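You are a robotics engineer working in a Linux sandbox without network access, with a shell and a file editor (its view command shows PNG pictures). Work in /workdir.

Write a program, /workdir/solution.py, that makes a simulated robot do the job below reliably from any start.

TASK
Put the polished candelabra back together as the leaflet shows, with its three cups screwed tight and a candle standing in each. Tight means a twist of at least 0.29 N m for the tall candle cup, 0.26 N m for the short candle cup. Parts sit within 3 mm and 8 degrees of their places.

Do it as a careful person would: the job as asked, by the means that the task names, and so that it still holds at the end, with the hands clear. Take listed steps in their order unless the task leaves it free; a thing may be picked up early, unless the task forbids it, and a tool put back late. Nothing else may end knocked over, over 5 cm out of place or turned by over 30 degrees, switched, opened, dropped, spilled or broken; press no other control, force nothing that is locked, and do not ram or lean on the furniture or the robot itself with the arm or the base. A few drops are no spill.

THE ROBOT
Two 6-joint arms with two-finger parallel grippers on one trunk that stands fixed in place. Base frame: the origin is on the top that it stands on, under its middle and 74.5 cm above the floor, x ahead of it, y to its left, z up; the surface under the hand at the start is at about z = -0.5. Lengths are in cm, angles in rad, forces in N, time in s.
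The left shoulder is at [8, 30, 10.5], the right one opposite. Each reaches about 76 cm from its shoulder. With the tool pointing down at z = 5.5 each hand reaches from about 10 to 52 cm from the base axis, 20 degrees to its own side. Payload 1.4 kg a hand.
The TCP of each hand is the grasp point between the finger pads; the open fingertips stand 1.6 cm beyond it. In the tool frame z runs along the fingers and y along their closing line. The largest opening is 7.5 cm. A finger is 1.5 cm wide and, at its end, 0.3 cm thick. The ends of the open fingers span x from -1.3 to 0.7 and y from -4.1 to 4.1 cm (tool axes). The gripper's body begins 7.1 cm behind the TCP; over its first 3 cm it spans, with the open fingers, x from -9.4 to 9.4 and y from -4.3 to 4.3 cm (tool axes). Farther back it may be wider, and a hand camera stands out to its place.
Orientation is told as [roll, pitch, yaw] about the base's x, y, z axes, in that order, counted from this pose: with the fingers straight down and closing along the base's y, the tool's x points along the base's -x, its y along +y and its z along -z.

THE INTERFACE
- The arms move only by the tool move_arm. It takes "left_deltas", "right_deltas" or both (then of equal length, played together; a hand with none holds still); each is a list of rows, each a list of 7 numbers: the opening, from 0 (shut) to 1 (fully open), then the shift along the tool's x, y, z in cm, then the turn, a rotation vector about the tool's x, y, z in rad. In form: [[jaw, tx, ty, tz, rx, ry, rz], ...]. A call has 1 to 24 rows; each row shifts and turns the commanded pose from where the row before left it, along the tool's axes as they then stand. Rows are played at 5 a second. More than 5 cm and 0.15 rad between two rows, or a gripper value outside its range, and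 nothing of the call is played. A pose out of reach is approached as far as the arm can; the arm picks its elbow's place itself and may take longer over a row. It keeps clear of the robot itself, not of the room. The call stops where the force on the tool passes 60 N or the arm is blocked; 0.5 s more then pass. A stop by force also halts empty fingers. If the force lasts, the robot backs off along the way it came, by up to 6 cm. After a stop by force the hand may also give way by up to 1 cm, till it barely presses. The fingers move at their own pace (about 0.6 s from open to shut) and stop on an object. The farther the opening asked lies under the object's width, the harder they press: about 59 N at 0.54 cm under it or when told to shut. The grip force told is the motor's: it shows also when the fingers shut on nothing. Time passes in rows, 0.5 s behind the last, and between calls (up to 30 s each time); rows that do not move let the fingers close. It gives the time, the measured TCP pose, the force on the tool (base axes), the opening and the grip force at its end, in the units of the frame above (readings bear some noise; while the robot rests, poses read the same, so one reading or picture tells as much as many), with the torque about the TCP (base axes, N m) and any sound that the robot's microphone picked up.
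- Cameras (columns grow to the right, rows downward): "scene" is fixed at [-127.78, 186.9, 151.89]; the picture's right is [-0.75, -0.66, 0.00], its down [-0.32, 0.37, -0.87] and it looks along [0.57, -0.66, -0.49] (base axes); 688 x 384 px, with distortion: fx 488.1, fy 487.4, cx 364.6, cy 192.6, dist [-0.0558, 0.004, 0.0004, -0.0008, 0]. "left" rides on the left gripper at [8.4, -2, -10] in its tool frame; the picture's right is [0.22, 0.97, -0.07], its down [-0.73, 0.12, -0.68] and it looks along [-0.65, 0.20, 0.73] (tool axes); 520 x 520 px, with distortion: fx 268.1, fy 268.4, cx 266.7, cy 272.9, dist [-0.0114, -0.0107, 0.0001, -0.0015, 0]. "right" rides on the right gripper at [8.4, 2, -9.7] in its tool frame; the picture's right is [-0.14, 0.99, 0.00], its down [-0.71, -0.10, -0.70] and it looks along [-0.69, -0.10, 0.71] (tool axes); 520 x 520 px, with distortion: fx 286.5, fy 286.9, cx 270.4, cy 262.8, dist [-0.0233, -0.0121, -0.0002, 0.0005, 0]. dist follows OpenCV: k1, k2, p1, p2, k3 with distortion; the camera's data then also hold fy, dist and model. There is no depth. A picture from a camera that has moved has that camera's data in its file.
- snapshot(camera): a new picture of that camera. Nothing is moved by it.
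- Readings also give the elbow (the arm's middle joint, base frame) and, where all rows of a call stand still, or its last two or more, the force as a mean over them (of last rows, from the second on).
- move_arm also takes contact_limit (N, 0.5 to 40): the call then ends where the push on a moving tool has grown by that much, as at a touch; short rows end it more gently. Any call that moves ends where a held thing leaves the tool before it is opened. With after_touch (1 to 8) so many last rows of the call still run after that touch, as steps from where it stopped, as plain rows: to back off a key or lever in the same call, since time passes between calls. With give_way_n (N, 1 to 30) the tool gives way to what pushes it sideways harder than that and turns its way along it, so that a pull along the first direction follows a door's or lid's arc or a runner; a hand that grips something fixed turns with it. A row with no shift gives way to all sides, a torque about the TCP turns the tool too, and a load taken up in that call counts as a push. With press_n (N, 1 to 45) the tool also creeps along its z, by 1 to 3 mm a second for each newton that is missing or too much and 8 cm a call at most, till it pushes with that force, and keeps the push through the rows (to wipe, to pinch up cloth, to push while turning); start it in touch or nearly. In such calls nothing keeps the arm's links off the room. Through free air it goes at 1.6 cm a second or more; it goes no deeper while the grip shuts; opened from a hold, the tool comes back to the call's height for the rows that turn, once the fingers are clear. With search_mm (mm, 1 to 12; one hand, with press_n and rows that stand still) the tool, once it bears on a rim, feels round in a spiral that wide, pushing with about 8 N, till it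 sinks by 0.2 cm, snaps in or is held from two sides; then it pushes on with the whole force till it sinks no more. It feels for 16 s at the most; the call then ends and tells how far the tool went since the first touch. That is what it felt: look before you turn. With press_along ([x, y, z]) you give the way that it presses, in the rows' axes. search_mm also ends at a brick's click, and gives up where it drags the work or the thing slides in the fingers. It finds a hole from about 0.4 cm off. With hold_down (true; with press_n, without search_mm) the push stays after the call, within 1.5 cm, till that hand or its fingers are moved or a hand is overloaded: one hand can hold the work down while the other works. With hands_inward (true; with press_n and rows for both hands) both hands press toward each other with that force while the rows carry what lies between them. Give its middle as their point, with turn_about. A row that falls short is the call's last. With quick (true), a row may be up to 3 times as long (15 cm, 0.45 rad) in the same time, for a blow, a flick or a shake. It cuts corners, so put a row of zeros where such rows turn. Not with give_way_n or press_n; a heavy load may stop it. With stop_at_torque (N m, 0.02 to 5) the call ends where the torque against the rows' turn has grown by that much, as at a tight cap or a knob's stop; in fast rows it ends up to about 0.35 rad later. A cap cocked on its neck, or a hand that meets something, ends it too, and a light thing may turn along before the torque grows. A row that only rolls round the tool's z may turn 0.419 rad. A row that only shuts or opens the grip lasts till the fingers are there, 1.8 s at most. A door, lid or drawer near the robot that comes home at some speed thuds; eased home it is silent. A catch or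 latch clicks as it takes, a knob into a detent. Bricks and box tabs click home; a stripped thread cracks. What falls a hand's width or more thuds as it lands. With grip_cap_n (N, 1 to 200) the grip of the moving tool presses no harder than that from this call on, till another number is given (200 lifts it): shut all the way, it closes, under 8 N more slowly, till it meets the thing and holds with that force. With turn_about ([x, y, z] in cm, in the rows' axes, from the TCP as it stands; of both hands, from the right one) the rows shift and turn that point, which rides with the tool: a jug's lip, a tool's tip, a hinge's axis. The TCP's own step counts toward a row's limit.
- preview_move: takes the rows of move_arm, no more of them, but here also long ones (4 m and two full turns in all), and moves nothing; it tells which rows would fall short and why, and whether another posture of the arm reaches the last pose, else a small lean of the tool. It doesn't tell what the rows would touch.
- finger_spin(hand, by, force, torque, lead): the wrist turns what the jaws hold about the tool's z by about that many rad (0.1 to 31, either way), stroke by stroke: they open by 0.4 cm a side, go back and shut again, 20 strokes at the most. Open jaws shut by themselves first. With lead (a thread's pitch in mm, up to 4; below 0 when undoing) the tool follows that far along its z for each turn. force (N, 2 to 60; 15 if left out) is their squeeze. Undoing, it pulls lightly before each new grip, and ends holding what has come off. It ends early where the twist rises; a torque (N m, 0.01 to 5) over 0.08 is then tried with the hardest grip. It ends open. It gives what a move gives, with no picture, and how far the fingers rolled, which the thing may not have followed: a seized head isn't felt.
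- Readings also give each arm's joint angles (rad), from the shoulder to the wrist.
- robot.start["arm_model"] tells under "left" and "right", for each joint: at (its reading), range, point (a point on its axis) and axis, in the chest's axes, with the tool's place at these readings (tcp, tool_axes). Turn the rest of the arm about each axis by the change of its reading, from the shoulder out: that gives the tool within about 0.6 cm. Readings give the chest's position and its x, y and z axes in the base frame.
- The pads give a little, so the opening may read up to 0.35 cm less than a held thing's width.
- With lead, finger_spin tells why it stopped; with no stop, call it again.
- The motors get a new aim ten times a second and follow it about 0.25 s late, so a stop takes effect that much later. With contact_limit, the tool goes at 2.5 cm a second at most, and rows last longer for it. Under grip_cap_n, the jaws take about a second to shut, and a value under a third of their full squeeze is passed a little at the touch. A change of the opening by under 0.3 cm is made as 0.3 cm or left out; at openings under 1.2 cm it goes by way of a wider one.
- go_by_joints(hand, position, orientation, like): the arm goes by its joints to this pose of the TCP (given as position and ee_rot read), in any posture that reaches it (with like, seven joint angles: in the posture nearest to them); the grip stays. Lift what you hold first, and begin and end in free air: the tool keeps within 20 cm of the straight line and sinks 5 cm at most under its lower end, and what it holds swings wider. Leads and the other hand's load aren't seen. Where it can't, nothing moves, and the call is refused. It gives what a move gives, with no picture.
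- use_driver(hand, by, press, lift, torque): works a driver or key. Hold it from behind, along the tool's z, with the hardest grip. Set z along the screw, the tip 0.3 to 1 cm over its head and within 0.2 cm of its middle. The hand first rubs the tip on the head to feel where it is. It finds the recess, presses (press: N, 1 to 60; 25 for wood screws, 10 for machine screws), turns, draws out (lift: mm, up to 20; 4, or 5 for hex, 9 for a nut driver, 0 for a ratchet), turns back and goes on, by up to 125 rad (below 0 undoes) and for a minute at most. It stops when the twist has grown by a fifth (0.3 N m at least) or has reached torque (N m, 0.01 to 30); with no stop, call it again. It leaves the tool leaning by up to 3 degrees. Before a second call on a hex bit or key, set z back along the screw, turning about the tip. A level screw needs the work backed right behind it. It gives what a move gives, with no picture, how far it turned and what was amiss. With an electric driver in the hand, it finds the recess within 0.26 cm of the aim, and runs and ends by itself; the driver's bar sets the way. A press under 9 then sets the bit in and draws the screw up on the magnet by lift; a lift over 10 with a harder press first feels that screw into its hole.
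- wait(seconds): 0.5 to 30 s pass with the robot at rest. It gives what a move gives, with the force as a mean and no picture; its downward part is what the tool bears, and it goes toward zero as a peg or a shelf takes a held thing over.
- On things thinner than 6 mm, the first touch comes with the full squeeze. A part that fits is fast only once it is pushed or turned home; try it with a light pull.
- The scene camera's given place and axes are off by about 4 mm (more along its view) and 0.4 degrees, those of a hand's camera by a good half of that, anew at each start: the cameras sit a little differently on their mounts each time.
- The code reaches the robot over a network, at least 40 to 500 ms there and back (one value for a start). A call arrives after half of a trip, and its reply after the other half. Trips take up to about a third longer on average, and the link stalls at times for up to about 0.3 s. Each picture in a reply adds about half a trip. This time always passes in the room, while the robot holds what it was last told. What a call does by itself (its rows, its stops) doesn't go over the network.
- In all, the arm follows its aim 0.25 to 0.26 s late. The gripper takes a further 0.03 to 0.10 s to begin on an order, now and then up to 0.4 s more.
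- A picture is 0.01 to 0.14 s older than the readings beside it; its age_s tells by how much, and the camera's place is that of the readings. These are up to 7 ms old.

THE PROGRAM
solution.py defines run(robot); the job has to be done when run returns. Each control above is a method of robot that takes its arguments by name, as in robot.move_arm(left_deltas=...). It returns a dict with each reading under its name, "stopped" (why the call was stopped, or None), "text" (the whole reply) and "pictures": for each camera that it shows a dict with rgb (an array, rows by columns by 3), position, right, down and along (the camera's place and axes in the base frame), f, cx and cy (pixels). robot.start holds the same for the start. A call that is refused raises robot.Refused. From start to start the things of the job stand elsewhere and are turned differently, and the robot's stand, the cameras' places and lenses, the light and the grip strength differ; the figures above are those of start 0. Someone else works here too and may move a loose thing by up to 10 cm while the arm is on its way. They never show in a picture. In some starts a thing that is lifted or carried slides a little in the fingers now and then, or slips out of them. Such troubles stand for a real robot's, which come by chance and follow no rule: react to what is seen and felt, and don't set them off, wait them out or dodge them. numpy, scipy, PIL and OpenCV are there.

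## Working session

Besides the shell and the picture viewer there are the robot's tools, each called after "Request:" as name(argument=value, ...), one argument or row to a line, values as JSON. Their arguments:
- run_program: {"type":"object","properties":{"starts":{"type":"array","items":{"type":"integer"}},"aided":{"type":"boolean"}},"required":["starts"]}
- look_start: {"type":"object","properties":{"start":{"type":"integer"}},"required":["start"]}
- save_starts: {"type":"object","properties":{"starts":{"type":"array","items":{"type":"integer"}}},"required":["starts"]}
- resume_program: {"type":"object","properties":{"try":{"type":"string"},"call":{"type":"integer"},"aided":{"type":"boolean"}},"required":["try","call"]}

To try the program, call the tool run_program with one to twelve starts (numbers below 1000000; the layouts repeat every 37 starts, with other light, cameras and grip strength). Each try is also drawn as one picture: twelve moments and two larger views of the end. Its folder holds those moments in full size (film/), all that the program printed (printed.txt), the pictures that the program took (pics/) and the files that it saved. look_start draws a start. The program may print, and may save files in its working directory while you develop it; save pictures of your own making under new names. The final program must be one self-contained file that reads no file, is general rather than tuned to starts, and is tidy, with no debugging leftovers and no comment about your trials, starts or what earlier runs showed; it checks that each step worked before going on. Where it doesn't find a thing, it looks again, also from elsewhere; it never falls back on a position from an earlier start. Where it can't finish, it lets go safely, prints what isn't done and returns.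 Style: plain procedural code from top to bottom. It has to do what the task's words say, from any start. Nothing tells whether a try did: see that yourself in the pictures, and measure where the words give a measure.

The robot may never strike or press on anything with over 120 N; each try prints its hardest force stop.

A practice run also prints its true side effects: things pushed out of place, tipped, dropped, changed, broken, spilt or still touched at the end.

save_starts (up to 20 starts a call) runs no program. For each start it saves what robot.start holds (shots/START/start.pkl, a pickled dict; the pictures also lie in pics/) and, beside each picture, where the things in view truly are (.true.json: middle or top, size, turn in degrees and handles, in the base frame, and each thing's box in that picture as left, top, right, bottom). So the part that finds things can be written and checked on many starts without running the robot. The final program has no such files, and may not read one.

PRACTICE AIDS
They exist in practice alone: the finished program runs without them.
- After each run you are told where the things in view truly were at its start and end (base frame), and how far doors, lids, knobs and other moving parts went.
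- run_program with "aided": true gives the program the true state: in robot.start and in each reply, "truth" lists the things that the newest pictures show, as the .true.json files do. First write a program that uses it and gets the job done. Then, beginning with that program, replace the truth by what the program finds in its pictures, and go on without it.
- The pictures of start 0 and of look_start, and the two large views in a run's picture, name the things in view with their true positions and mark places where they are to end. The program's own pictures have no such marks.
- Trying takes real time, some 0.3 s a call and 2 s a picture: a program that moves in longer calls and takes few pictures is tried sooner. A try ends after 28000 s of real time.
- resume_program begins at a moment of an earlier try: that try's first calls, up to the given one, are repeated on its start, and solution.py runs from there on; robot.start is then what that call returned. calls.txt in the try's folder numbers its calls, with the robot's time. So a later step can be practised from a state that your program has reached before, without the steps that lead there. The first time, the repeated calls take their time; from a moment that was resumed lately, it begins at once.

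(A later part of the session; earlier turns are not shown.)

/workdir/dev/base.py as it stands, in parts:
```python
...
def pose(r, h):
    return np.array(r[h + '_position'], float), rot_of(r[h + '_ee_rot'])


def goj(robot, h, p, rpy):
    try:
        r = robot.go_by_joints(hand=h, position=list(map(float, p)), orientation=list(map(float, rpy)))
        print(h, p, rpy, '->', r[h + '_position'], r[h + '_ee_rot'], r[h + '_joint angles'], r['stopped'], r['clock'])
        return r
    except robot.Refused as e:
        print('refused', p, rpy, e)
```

Request:
run_program(
  starts=[0],
  aided=true,
)

```text
start 0: the program ran to its end; ended at 29 s after 35 calls; force stops 0; side effects: none; picture: runs/003_start0/film.png
truly, at the start (base frame, cm): turned stem middle [19.9, 1.2, 3.2], turned -64.0 degrees; scrolled arm middle [48.1, 20.7, 1.5], turned -94.0 degrees; short striped candle middle [41.3, -16.0, 6.0], turned -115.0 degrees; drip pan middle [30.3, 27.2, 0.9], turned 72.0 degrees; short striped candle middle [41.1, -21.1, 6.0], turned -28.0 degrees; drip pan middle [46.5, -10.6, 0.9], turned 120.0 degrees; short striped candle middle [40.8, -26.3, 6.0], turned -98.0 degrees; tall candle cup middle [19.8, -22.2, 2.9], turned -26.0 degrees; short candle cup middle [28.5, -32.5, 0.9], turned 149.0 degrees; green project board middle [32.9, 3.3, 1.1], turned -93.0 degrees; candelabra foot middle [32.9, 3.3, 5.9], turned -93.0 degrees; candelabra leaflet middle [60.9, 1.9, 12.8], turned -93.0 degrees; yellow t-shirt middle [20.2, -54.2, 1.7], its own corners (two of the hem, then the upper outer ends) [[15.1, -56.3, -0.2], [20.7, -53.6, -0.3], [23.2, -60.5, -0.4], [16.4, -42.5, -0.3]], the middle of its top edge [25.0, -50.9, -0.3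], 22% lying open
truly, at the end (base frame, cm): turned stem middle [19.9, 1.2, 3.2], turned -64.0 degrees; scrolled arm middle [48.1, 20.7, 1.5], turned -94.0 degrees; short striped candle middle [41.3, -16.0, 6.0], turned -115.0 degrees; drip pan middle [30.3, 27.2, 0.9], turned 72.0 degrees; short striped candle middle [41.1, -21.1, 6.0], turned -28.0 degrees; drip pan middle [46.5, -10.6, 0.9], turned 120.0 degrees; short striped candle middle [40.8, -26.3, 6.0], turned -98.0 degrees; tall candle cup middle [19.8, -22.2, 2.9], turned -26.0 degrees; short candle cup middle [28.5, -32.5, 0.9], turned 149.0 degrees; candelabra foot middle [32.9, 3.3, 5.9], turned -93.0 degrees; green project board middle [32.9, 3.3, 1.1], turned -93.0 degrees; candelabra leaflet middle [60.9, 1.9, 12.8], turned -93.0 degrees; yellow t-shirt middle [20.2, -54.2, 1.7], its own corners (two of the hem, then the upper outer ends) [[15.1, -56.3, -0.2], [20.7, -53.6, -0.3], [23.2, -60.5, -0.4], [16.4, -42.5, -0.3]], the middle of its top edge [25.0, -50.9, -0.3], 22% lying open
1.574, -0.524] None 14.3
right [15, -22, 12] [0, 0, 0] -> [15.15, -21.9, 12.03] [0.0, -0.005, 0.007] [0.543, -0.449, 0.0, 2.189, 1.398, 1.574, 0.536] None 16.0
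taken
dict_keys(['stopped', 'text', 'taken', 'truth', 'pictures'])
left [35, 22, 25] [0, -0.6, 0] -> [34.87, 21.92, 24.91] [0.005, -0.591, -0.005] [0.335, -0.157, 0.0, 1.524, 1.21, 1.758, 0.278] None 17.7
left [45, 10, 22] [0, -0.6, 0] -> [45.1, 9.89, 22.19] [-0.005, -0.609, 0.0] [0.543, 0.375, 0.0, 1.045, 1.182, 1.866, 0.459] None 19.4
left [48, 10, 16] [0, -0.6, 0] -> [47.92, 10.09, 16.17] [0.0, -0.604, 0.005] [0.504, 0.41, 0.0, 1.241, 0.948, 1.852, 0.431] None 20.9
left [48, 10, 8] [0, -0.6, 0] -> [47.97, 9.99, 8.11] [0.002, -0.602, 0.005] [0.506, 0.417, 0.0, 1.553, 0.634, 1.854, 0.435] None 22.4
left [40, 21, 10] [0, 0, 0] -> [40.04, 21.05, 10.02] [0.004, -0.004, 0.003] [0.23, 0.48, 0.0, 1.325, 1.333, 1.574, 0.234] None 23.9
left [25, 25, 17] [0, 0, -1.57] -> [24.95, 25.02, 17.04] [-0.005, 0.0, -1.562] [0.459, -0.209, 0.0, 1.831, 1.524, 1.569, -1.105] None 25.7
left [30, 12, 15] [0, 0, -1.57] -> [29.96, 11.97, 15.02] [0.0, -0.007, -1.569] [0.749, 0.216, 0.0, 1.484, 1.436, 1.566, -0.82] None 27.3
clock: 28.8
left_position: [29.97, 11.95, 15.01]
left_ee_rot: [0.0, -0.007, -1.571]
left_ft_force: [0.2, -0.4, -0.7]
left_mean force: [-1.04, 0.71, -0.65]
left_ft_torque: [0.0, -0.01, 0.0]
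left_gripper_width: 7.5
left_grasp_force: 0.0
left_joint angles: [0.75, 0.216, 0.0, 1.485, 1.436, 1.566, -0.82]
left_elbow: [11.62, 24.8, 36.29]
right_position: [15.11, -22.01, 12.06]
right_ee_rot: [-0.002, -0.004, 0.003]
right_ft_force: [-0.1, 1.1, 0.2]
right_mean force: [0.39, 0.37, 0.36]
right_ft_torque: [-0.03, -0.01, -0.04]
right_gripper_width: 7.5
right_grasp_force: 0.1
right_joint angles: [0.539, -0.452, 0.0, 2.19, 1.401, 1.574, 0.536]
right_elbow: [-2.2, -34.9, 34.3]
left joints allow a turn about the tool's z of: [1.222, -2.967]
chest position: [0.01, 0.01, 10.51]
chest axes: [[1.0, 0.0, 0.0], [0.0, 1.0, 0.0], [0.0, 0.0, 1.0]]
dict_keys(['stopped', 'text', 'clock', 'left_position', 'left_ee_rot', 'left_ft_force', 'left_mean force', 'left_ft_torque', 'left_gripper_width', 'left_grasp_force', 'left_joint angles', 'left_elbow', 'right_position', 'right_ee_rot', 'right_ft_force', 'right_mean force', 'right_ft_torque', 'right_gripper_width', 'right_grasp_force', 'right_joint angles', 'right_elbow', "left joints allow a turn about the tool's z of", 'chest position', 'chest axes', 'truth', 'pictures']) dict_keys([])
```

```bash
cd /workdir; ls runs/003_start0 runs/003_start0/pics runs/003_start0/film; head -12 runs/003_start0/printed.txt; cat > dev/mont.py <<'E'
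import sys,cv2,glob,numpy as np
# usage: mont.py out cols scale files...
out,cols,sc=sys.argv[1],int(sys.argv[2]),float(sys.argv[3])
ims=[]
for f in sys.argv[4:]:
    im=cv2.imread(f)
    if im.shape[0]==im.shape[1]: im=im[::-1,::-1].copy()
    im=cv2.resize(im,None,fx=sc,fy=sc,interpolation=cv2.INTER_CUBIC if sc>1 else cv2.INTER_AREA)
    cv2.putText(im,f.split('/')[-1][:-4],(4,14),0,0.5,(0,255,255),1)
    ims.append(im)
H=max(i.shape[0] for i in ims);W=max(i.shape[1] for i in ims)
rows=(len(ims)+cols-1)//cols
o=np.zeros((rows*H,cols*W,3),np.uint8)
for k,i in enumerate(ims): o[k//cols*H:k//cols*H+i.shape[0],k%cols*W:k%cols*W+i.shape[1]]=i
cv2.imwrite(out,o)
E
python3 dev/mont.py /tmp/a.png 3 1 $(ls runs/003_start0/pics/*.png | grep -v 000_ | head -9);python3 dev/mont.py /tmp/b.png 3 1 $(ls runs/003_start0/pics/*.png | grep -v 000_ | tail -n +10)
```

```text
runs/003_start0:
calls.txt
film
film.png
pics
printed.txt
solution.py

runs/003_start0/film:
00_0s.png
01_0s.png
02_6s.png
03_6s.png
04_13s.png
05_13s.png
06_18s.png
07_18s.png
08_24s.png
09_24s.png
10_29s.png
11_29s.png

runs/003_start0/pics:
000_left.json
000_left.png
000_right.json
000_right.png
000_scene.json
000_scene.png
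002_right.json
002_right.png
004_right.json
004_right.png
006_right.json
006_right.png
009_right.json
009_right.png
011_right.json
011_right.png
013_right.json
013_right.png
015_right.json
015_right.png
018_right.json
018_right.png
020_right.json
020_right.png
022_right.json
022_right.png
025_left.json
025_left.png
027_left.json
027_left.png
029_left.json
029_left.png
031_left.json
031_left.png
034_left.json
034_left.png
036_left.json
036_left.png
038_left.json
038_left.png
right [35, -22, 25] [0, -0.6, 0] -> [35.06, -21.94, 24.98] [0.0, -0.595, 0.009] [0.33, -0.154, 0.0, 1.52, 1.204, 1.749, 0.271] None 1.3
right [45, -8, 22] [0, -0.6, 0] -> [44.99, -8.0, 22.04] [0.002, -0.597, 0.007] [0.583, 0.436, 0.0, 0.956, 1.232, 1.881, 0.494] None 3.0
right [48, -8, 16] [0, -0.6, 0] -> [47.95, -8.01, 16.22] [-0.002, -0.599, -0.005] [0.546, 0.466, 0.0, 1.155, 0.993, 1.873, 0.471] None 4.5
right [48, 0, 18] [0, -0.6, 0] -> [47.93, -0.06, 18.21] [0.002, -0.595, 0.007] [0.689, 0.878, 0.0, 0.361, 1.417, 1.932, 0.593] None 6.5
right [48, 0, 8] [0, -0.6, 0] -> [47.8, -0.04, 7.52] [-0.01, -0.583, 0.01] [0.691, 0.679, 0.0, 1.157, 0.838, 1.932, 0.595] None 8.3
refused [48, 0, 20] [0, -0.6, 0] it found no way there; nothing moved
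right [25, -25, 17] [0, 0, 1.57] -> [25.11, -25.09, 17.0] [-0.003, 0.007, 1.564] [0.459, -0.209, 0.0, 1.833, 1.517, 1.578, -1.105] None 10.9
right [30, -10, 16] [0, 0, 1.57] -> [30.05, -10.06, 16.06] [-0.005, 0.003, 1.571] [0.794, 0.281, 0.0, 1.363, 1.497, 1.576, -0.777] None 12.7
right [20, -10, 12] [0, 0, 1.57] -> [20.12, -10.01, 12.04] [-0.002, 0.006, 1.572] [1.049, 0.04, 0.0, 1.803, 1.302, 1.574, -0.524] None 14.3
right [15, -22, 12] [0, 0, 0] -> [15.15, -21.9, 12.03] [0.0, -0.005, 0.007] [0.543, -0.449, 0.0, 2.189, 1.398, 1.574, 0.536] None 16.0
taken
dict_keys(['stopped', 'text', 'taken', 'truth', 'pictures'])
```

View /tmp/a.png

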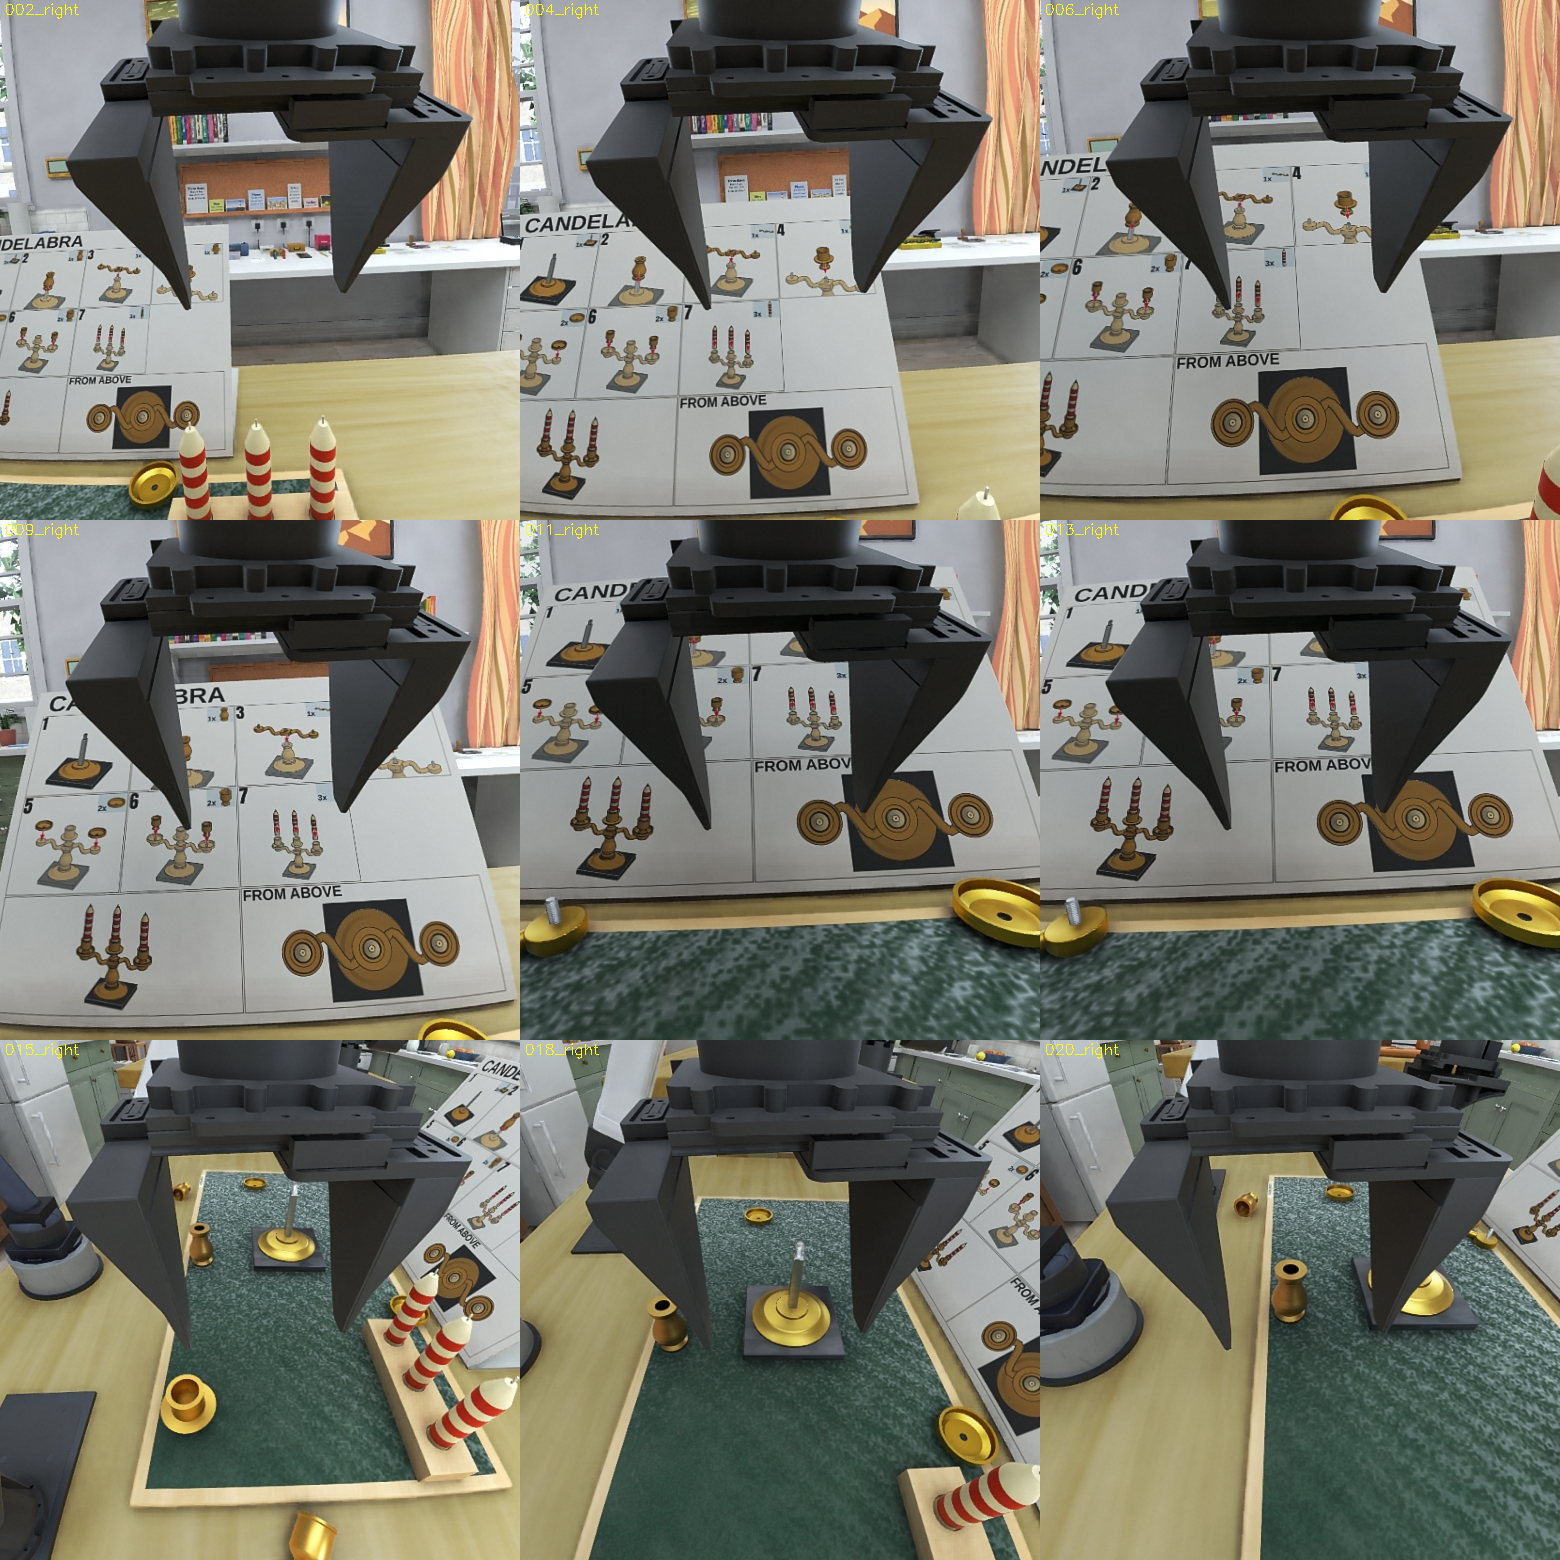

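View /tmp/b.png

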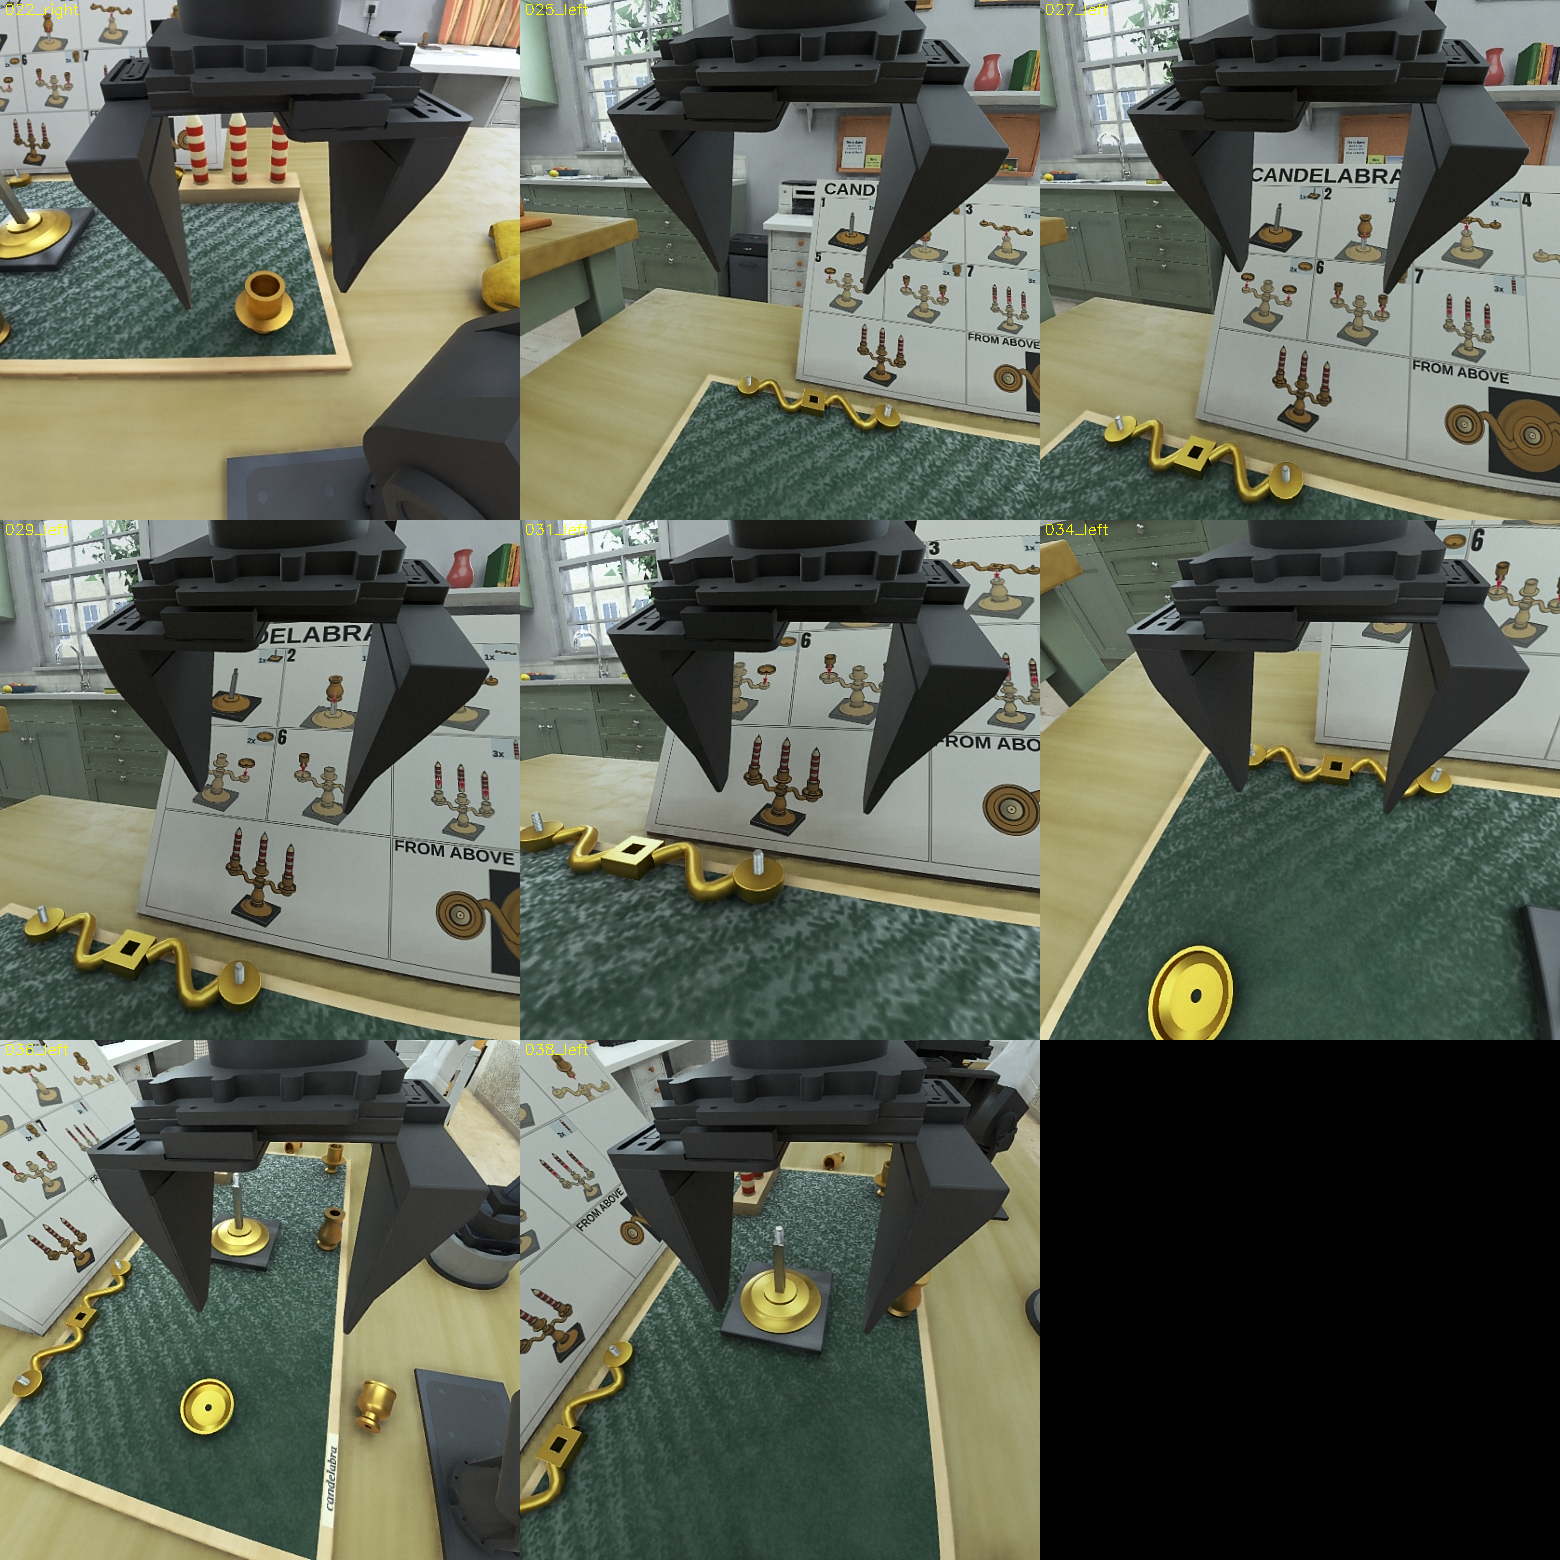

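```bash
cd /workdir; cat > dev/crop.py <<'E'
import sys,cv2,numpy as np
# usage: crop.py out cols size  file:cx:cy:half ...   (coords in the upright picture)
out,cols,sz=sys.argv[1],int(sys.argv[2]),int(sys.argv[3])
ims=[]
for a in sys.argv[4:]:
    f,cx,cy,h=a.split(':');cx,cy,h=int(cx),int(cy),int(h)
    im=cv2.imread(f)
    if im.shape[0]==im.shape[1]: im=im[::-1,::-1].copy()
    im=cv2.copyMakeBorder(im,h,h,h,h,0)[cy:cy+2*h,cx:cx+2*h]
    im=cv2.resize(im,(sz,sz),interpolation=cv2.INTER_CUBIC)
    cv2.putText(im,f.split('/')[-1][:-4],(4,14),0,0.5,(0,255,255),1)
    ims.append(im)
rows=(len(ims)+cols-1)//cols
o=np.zeros((rows*sz,cols*sz,3),np.uint8)
for k,i in enumerate(ims): o[k//cols*sz:(k//cols+1)*sz,k%cols*sz:(k%cols+1)*sz]=i
cv2.imwrite(out,o)
E
P=runs/003_start0/pics; python3 dev/crop.py /tmp/a.png 4 380 $P/036_left.png:375:365:40 $P/020_right.png:250:250:45 $P/022_right.png:265:300:45 $P/018_right.png:275:260:70 $P/031_left.png:180:340:110 $P/034_left.png:150:465:55 $P/029_left.png:330:180:45 $P/006_right.png:300:215:50  $P/011_right.png:90:310:65 $P/011_right.png:375:300:110 $P/009_right.png:180:325:50 $P/036_left.png:330:150:65
```

```text
(no output)
```

View /tmp/a.png

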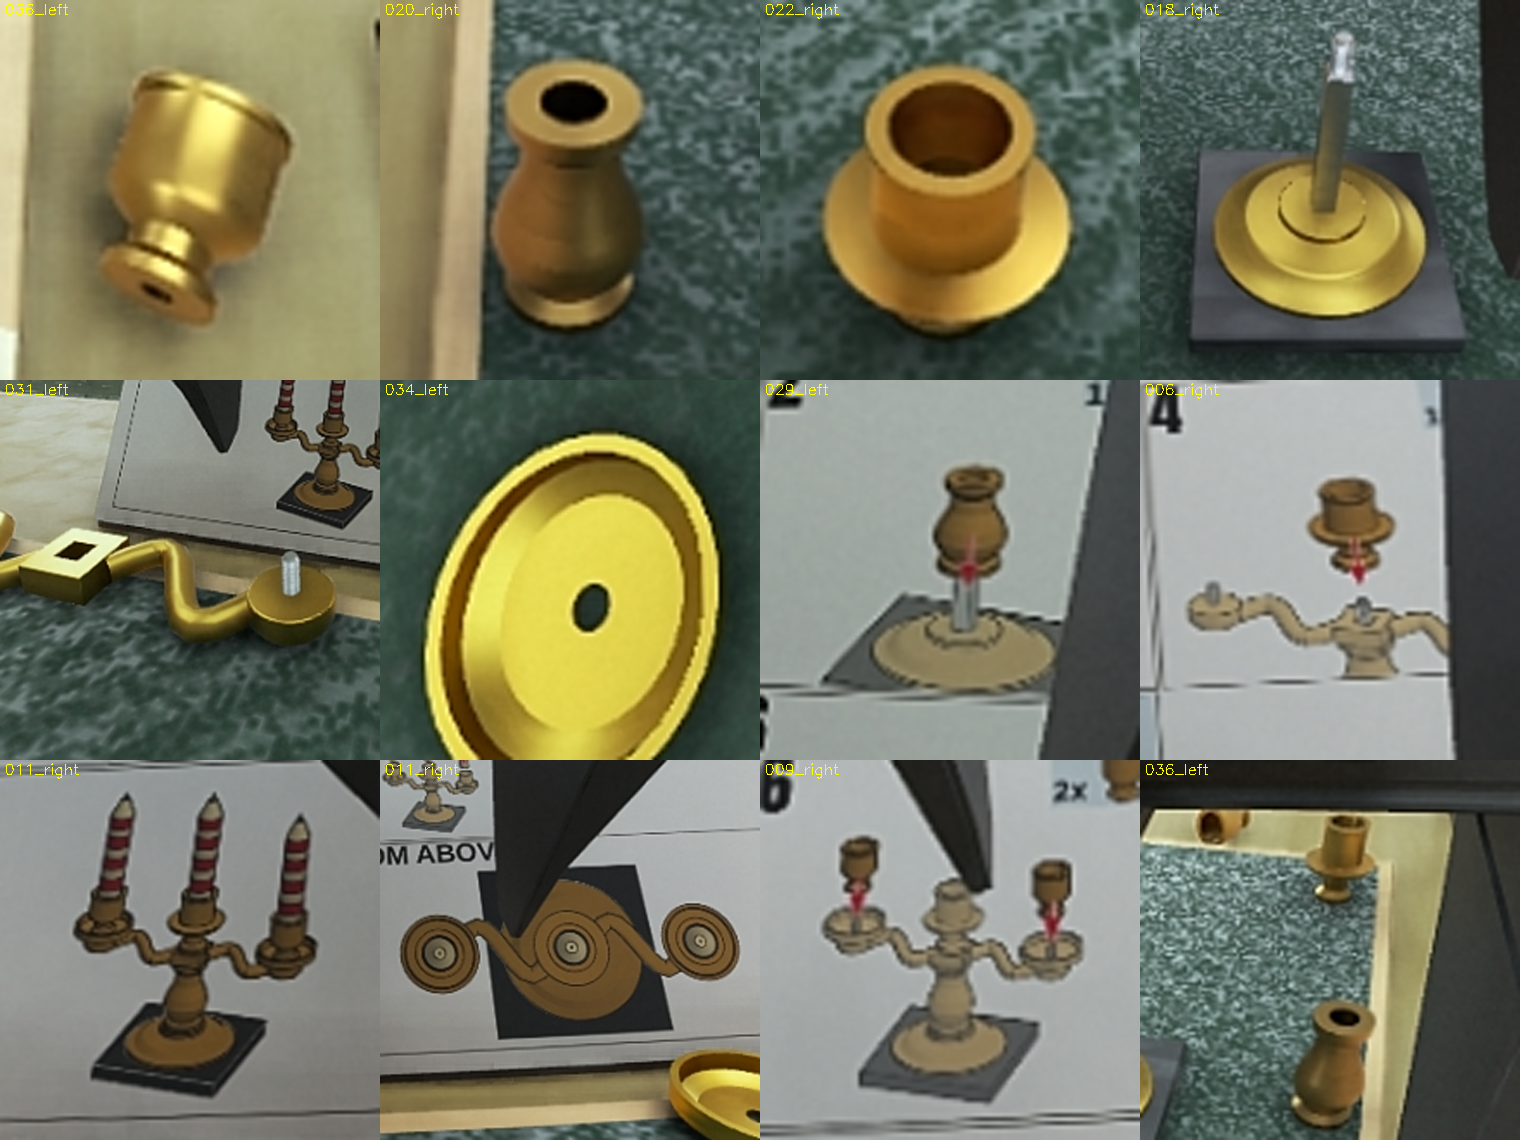

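View /workdir/runs/003_start0/film.png

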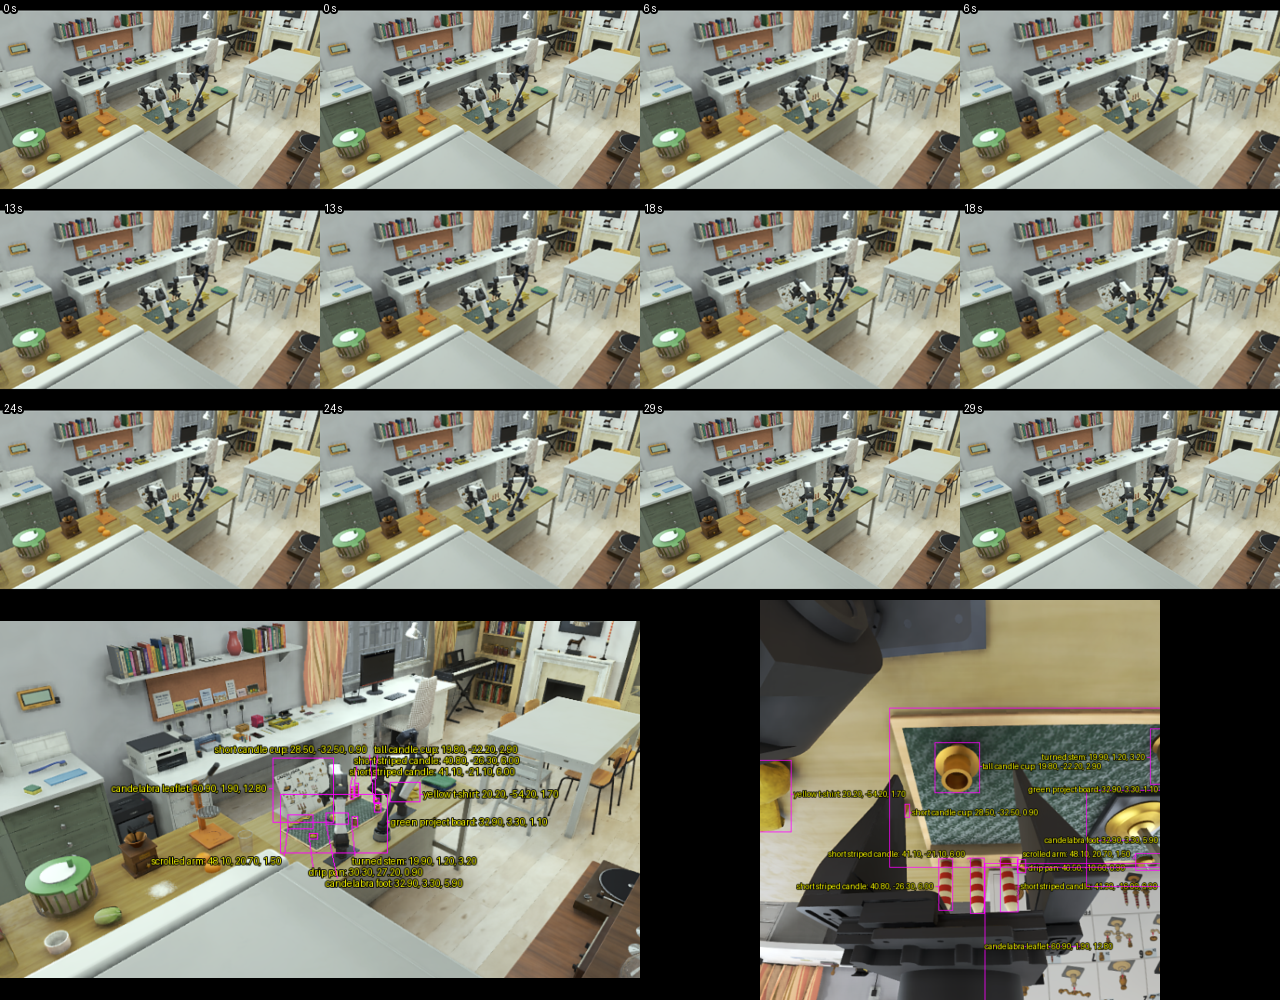

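```bash
cd /workdir; python3 dev/mont.py /tmp/a.png 6 0.5 $(for s in 0 1 2 3 4 5 6 7 8 9 10 11; do echo shots/$s/pics/000_left.png shots/$s/pics/000_right.png; done); python3 - <<'E'
import pickle,numpy as np,sys
sys.path.insert(0,'dev')
from base import *
np.set_printoptions(precision=2,suppress=True,linewidth=200)
for s in range(12):
    r=pickle.load(open(f'shots/{s}/start.pkl','rb'))
    o=''
    for h in ['left','right']:
        p,R=pose(r,h); c=r['pictures'][h]
        o+=f"{p} {R.T@(c['position']-p)} {R.T@c['along']} {c['f']} {c['rgb'].shape[0]} | "
    print(s,o, r['pictures']['scene']['position'])
E
cat runs/003_start0/calls.txt | head -8
```

```text
0 [39.97 29.7  11.39] [ 8.47 -1.94 -9.9 ] [-0.65  0.2   0.73] 268.1 520 | [ 38.75 -21.92  13.13] [ 8.45  2.04 -9.63] [-0.69 -0.1   0.71] 286.5 520 |  [-127.78  186.9   151.89]
1 [39.93 29.71 12.59] [ 8.5  -2.11 -9.83] [-0.59  0.16  0.79] 229.6 520 | [ 39.82 -29.73  13.12] [ 8.26  1.99 -9.66] [-0.64 -0.07  0.76] 229.7 520 |  [-21.99  35.03  85.86]
2 [39.93 29.7  11.9 ] [ 7.96 -1.79 -9.37] [-0.67  0.09  0.74] 246.5 520 | [ 39.86 -29.67  13.12] [ 8.74  2.28 -9.97] [-0.59 -0.1   0.8 ] 237.8 520 |  [-52.56  71.54 156.36]
3 [39.88 29.72 12.01] [ 7.93 -1.31 -9.48] [-0.68  0.12  0.72] 223.2 520 | [ 39.89 -29.73  13.11] [ 7.85  1.97 -9.94] [-0.68 -0.12  0.72] 275.3 520 |  [-28.7  122.42 114.06]
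4 [39.81 29.68 13.17] [ 8.52 -1.23 -9.96] [-0.59  0.13  0.8 ] 225.0 520 | [ 39.95 -29.74  13.05] [ 8.11  2.16 -9.88] [-0.62 -0.18  0.76] 217.9 520 |  [ -4.88 -39.81  94.08]
5 [39.8  29.71 13.54] [ 8.19 -1.92 -9.38] [-0.66  0.09  0.75] 236.8 520 | [ 39.93 -29.73  13.1 ] [ 8.28  1.49 -9.79] [-0.59 -0.08  0.8 ] 237.4 520 |  [-67.72 139.88 145.39]
6 [39.96 29.69 11.22] [ 8.47 -2.04 -9.9 ] [-0.57  0.18  0.8 ] 239.6 520 | [ 39.9  -29.73  13.11] [ 7.95  1.72 -9.4 ] [-0.6  -0.1   0.79] 244.2 520 |  [-12.41   4.21 136.51]
7 [40.   29.71 11.68] [ 7.99 -2.1  -9.45] [-0.64  0.09  0.77] 237.1 520 | [ 39.71 -29.73  13.17] [ 7.91  1.85 -9.88] [-0.69 -0.16  0.7 ] 252.2 520 |  [-6.04  6.33 98.84]
8 [39.82 29.73 13.4 ] [ 8.34 -1.74 -9.84] [-0.63  0.11  0.77] 213.4 520 | [ 39.94 -29.71  13.08] [ 8.26  2.01 -9.75] [-0.66 -0.07  0.75] 227.1 520 |  [-63.2   85.47 119.87]
9 [39.94 29.7  12.14] [ 7.85 -1.3  -9.92] [-0.63  0.16  0.76] 260.8 520 | [ 39.86 -29.77  13.08] [ 8.09  1.88 -9.8 ] [-0.65 -0.19  0.73] 228.1 520 |  [  4.94   0.47 104.17]
10 [39.89 29.7  13.15] [ 8.43 -1.69 -9.79] [-0.64  0.13  0.76] 247.2 520 | [ 39.76 -29.7   13.12] [ 7.66  1.18 -9.59] [-0.59 -0.09  0.8 ] 235.7 520 |  [-42.06 117.15 101.27]
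11 [39.88 29.69 12.76] [ 8.13 -1.85 -9.58] [-0.68  0.19  0.71] 278.3 520 | [ 38.9  -21.85  13.04] [ 8.3   1.94 -9.53] [-0.64 -0.06  0.77] 228.9 520 |  [ -1.17  -5.17 104.03]
1 1.3 s go_by_joints
2 1.5 s snapshot
3 3.0 s go_by_joints
4 3.3 s snapshot
5 4.5 s go_by_joints
6 4.8 s snapshot
7 6.5 s go_by_joints
8 6.7 s snapshot
```

View /tmp/a.png

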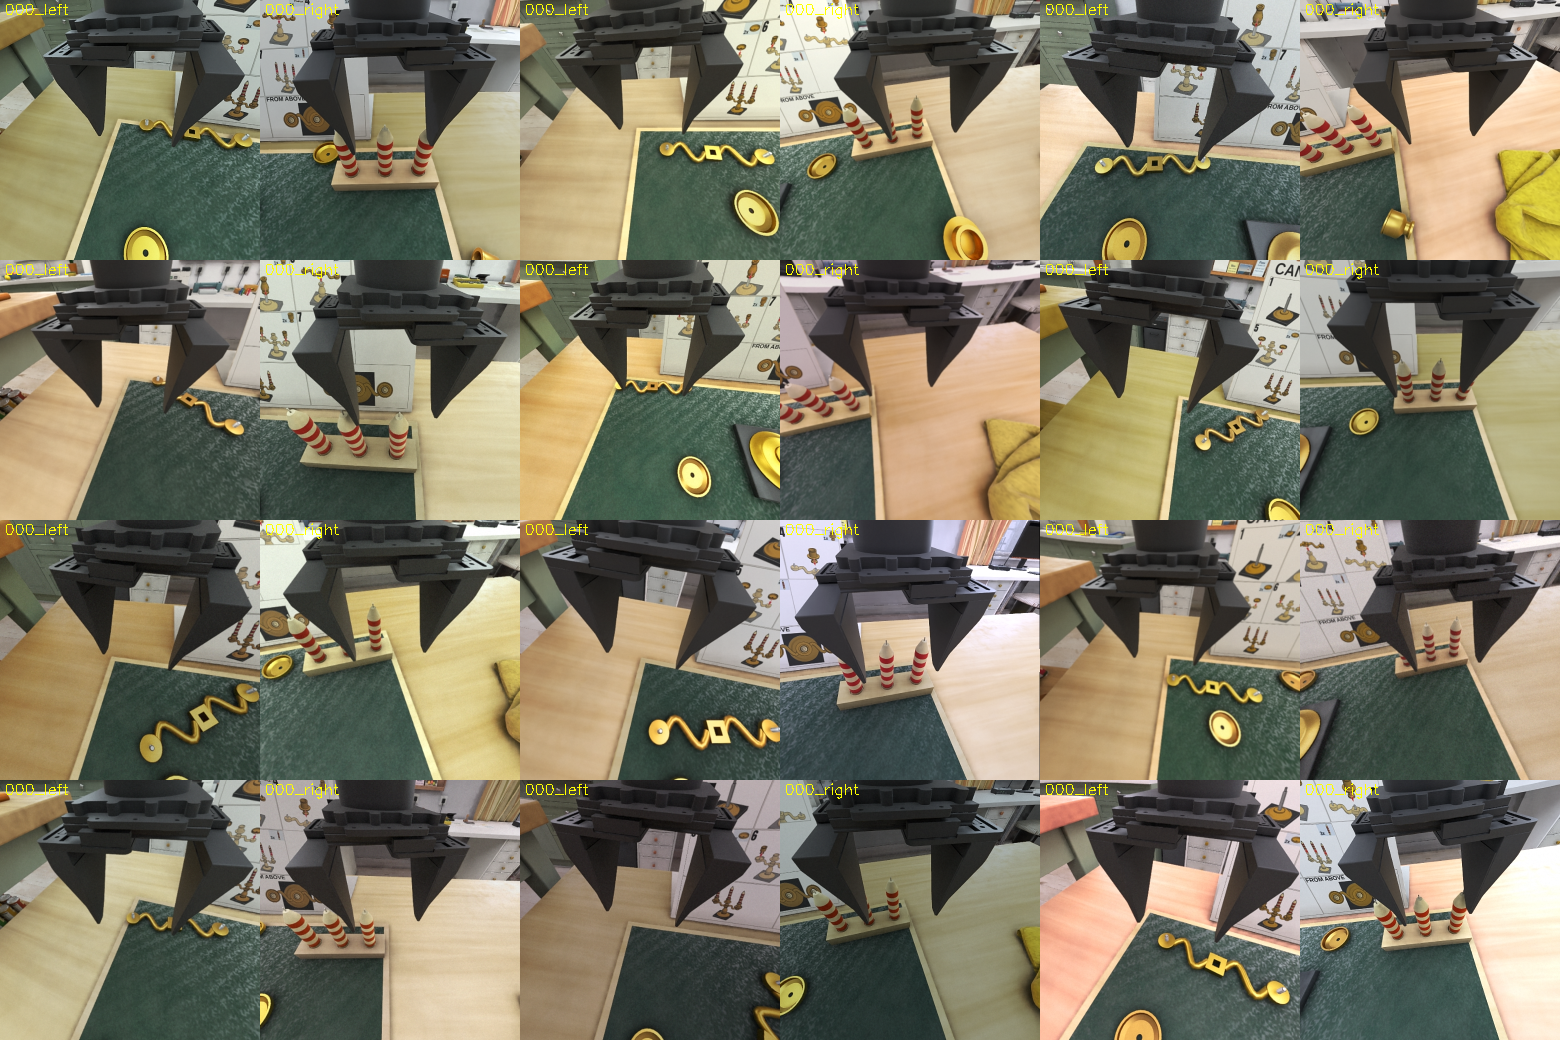

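```bash
cd /workdir; python3 dev/mont.py /tmp/a.png 3 0.75 $(for s in 1 2 4 6 7 8 9 10 11; do echo shots/$s/pics/000_scene.png; done)
```

```text
(no output)
```

View /tmp/a.png

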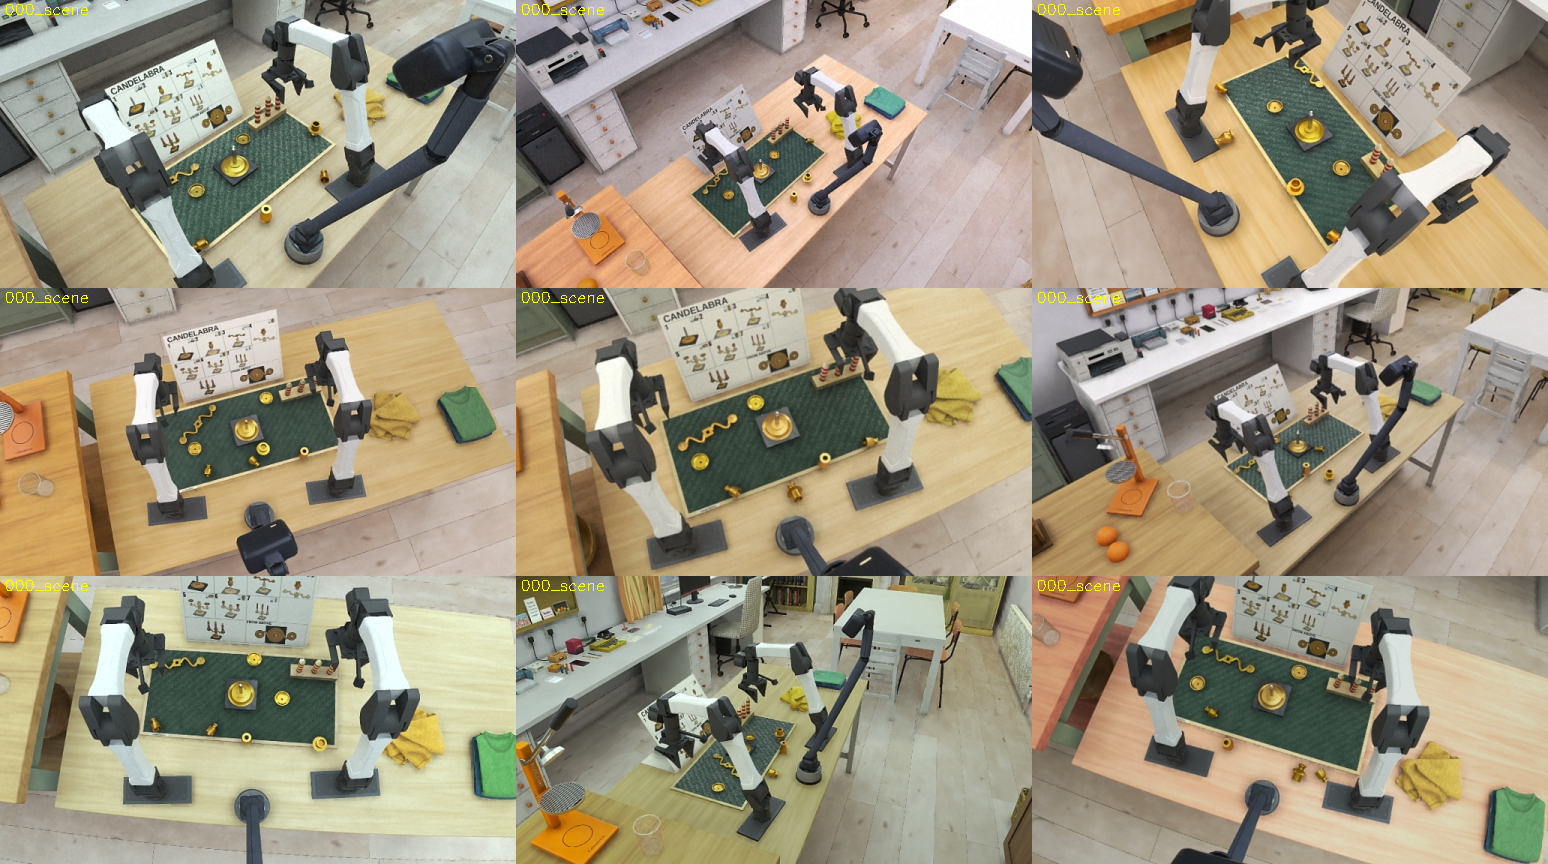

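```bash
cd /workdir; cat dev/base.py > solution.py; cat >> solution.py <<'E'

import pickle, os
np.set_printoptions(precision=2, suppress=True, linewidth=200)
def run(robot):
    print(os.getcwd(), os.cpu_count())
    h = 'right'
    r = goj(robot, h, [33, -12, 18], [0, -0.5, 0.6])
    p0, R0 = pose(r, h)
    cum = np.zeros(3)
    def step(d, n=1, still=0, **kw):
        nonlocal cum
        t = time.time()
        r = robot.move_arm(right_deltas=[[1, *(np.array(d) / n).tolist(), 0, 0, 0]] * n + [[1, 0, 0, 0, 0, 0, 0]] * still, **kw)
        cum = cum + d
        p, R = pose(r, h)
        print(cum, 'err', R0.T @ (p - p0) - cum, np.degrees(Rot.from_matrix(R0.T @ R).as_rotvec()), r[h + '_ft_force'], r[h + '_ft_torque'], r.get(h + '_mean force'), r['clock'], round(time.time() - t, 2), list(r['pictures']))
    step([0, 0, 0]); step([0, 0, 0], still=5)
    for ax in range(3):
        e = np.eye(3)[ax]
        for k in range(6): step(e * 0.05)
        for k in range(6): step(-e * 0.05)
        step(e * 3, 2); step([0, 0, 0], still=3); step(-e * 3, 2); step([0, 0, 0], still=3)
    t = time.time(); r = robot.snapshot(camera='right'); print(time.time() - t)
    t = time.time(); r = robot.snapshot(camera='right'); print(time.time() - t)
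    print(r['truth'])
    print(robot.wait(seconds=1)['text'])
    print(robot.preview_move(right_deltas=[[1, 0, 0, -30, 0, 0, 0]])['text'])
E
```

```text
(no output)
```

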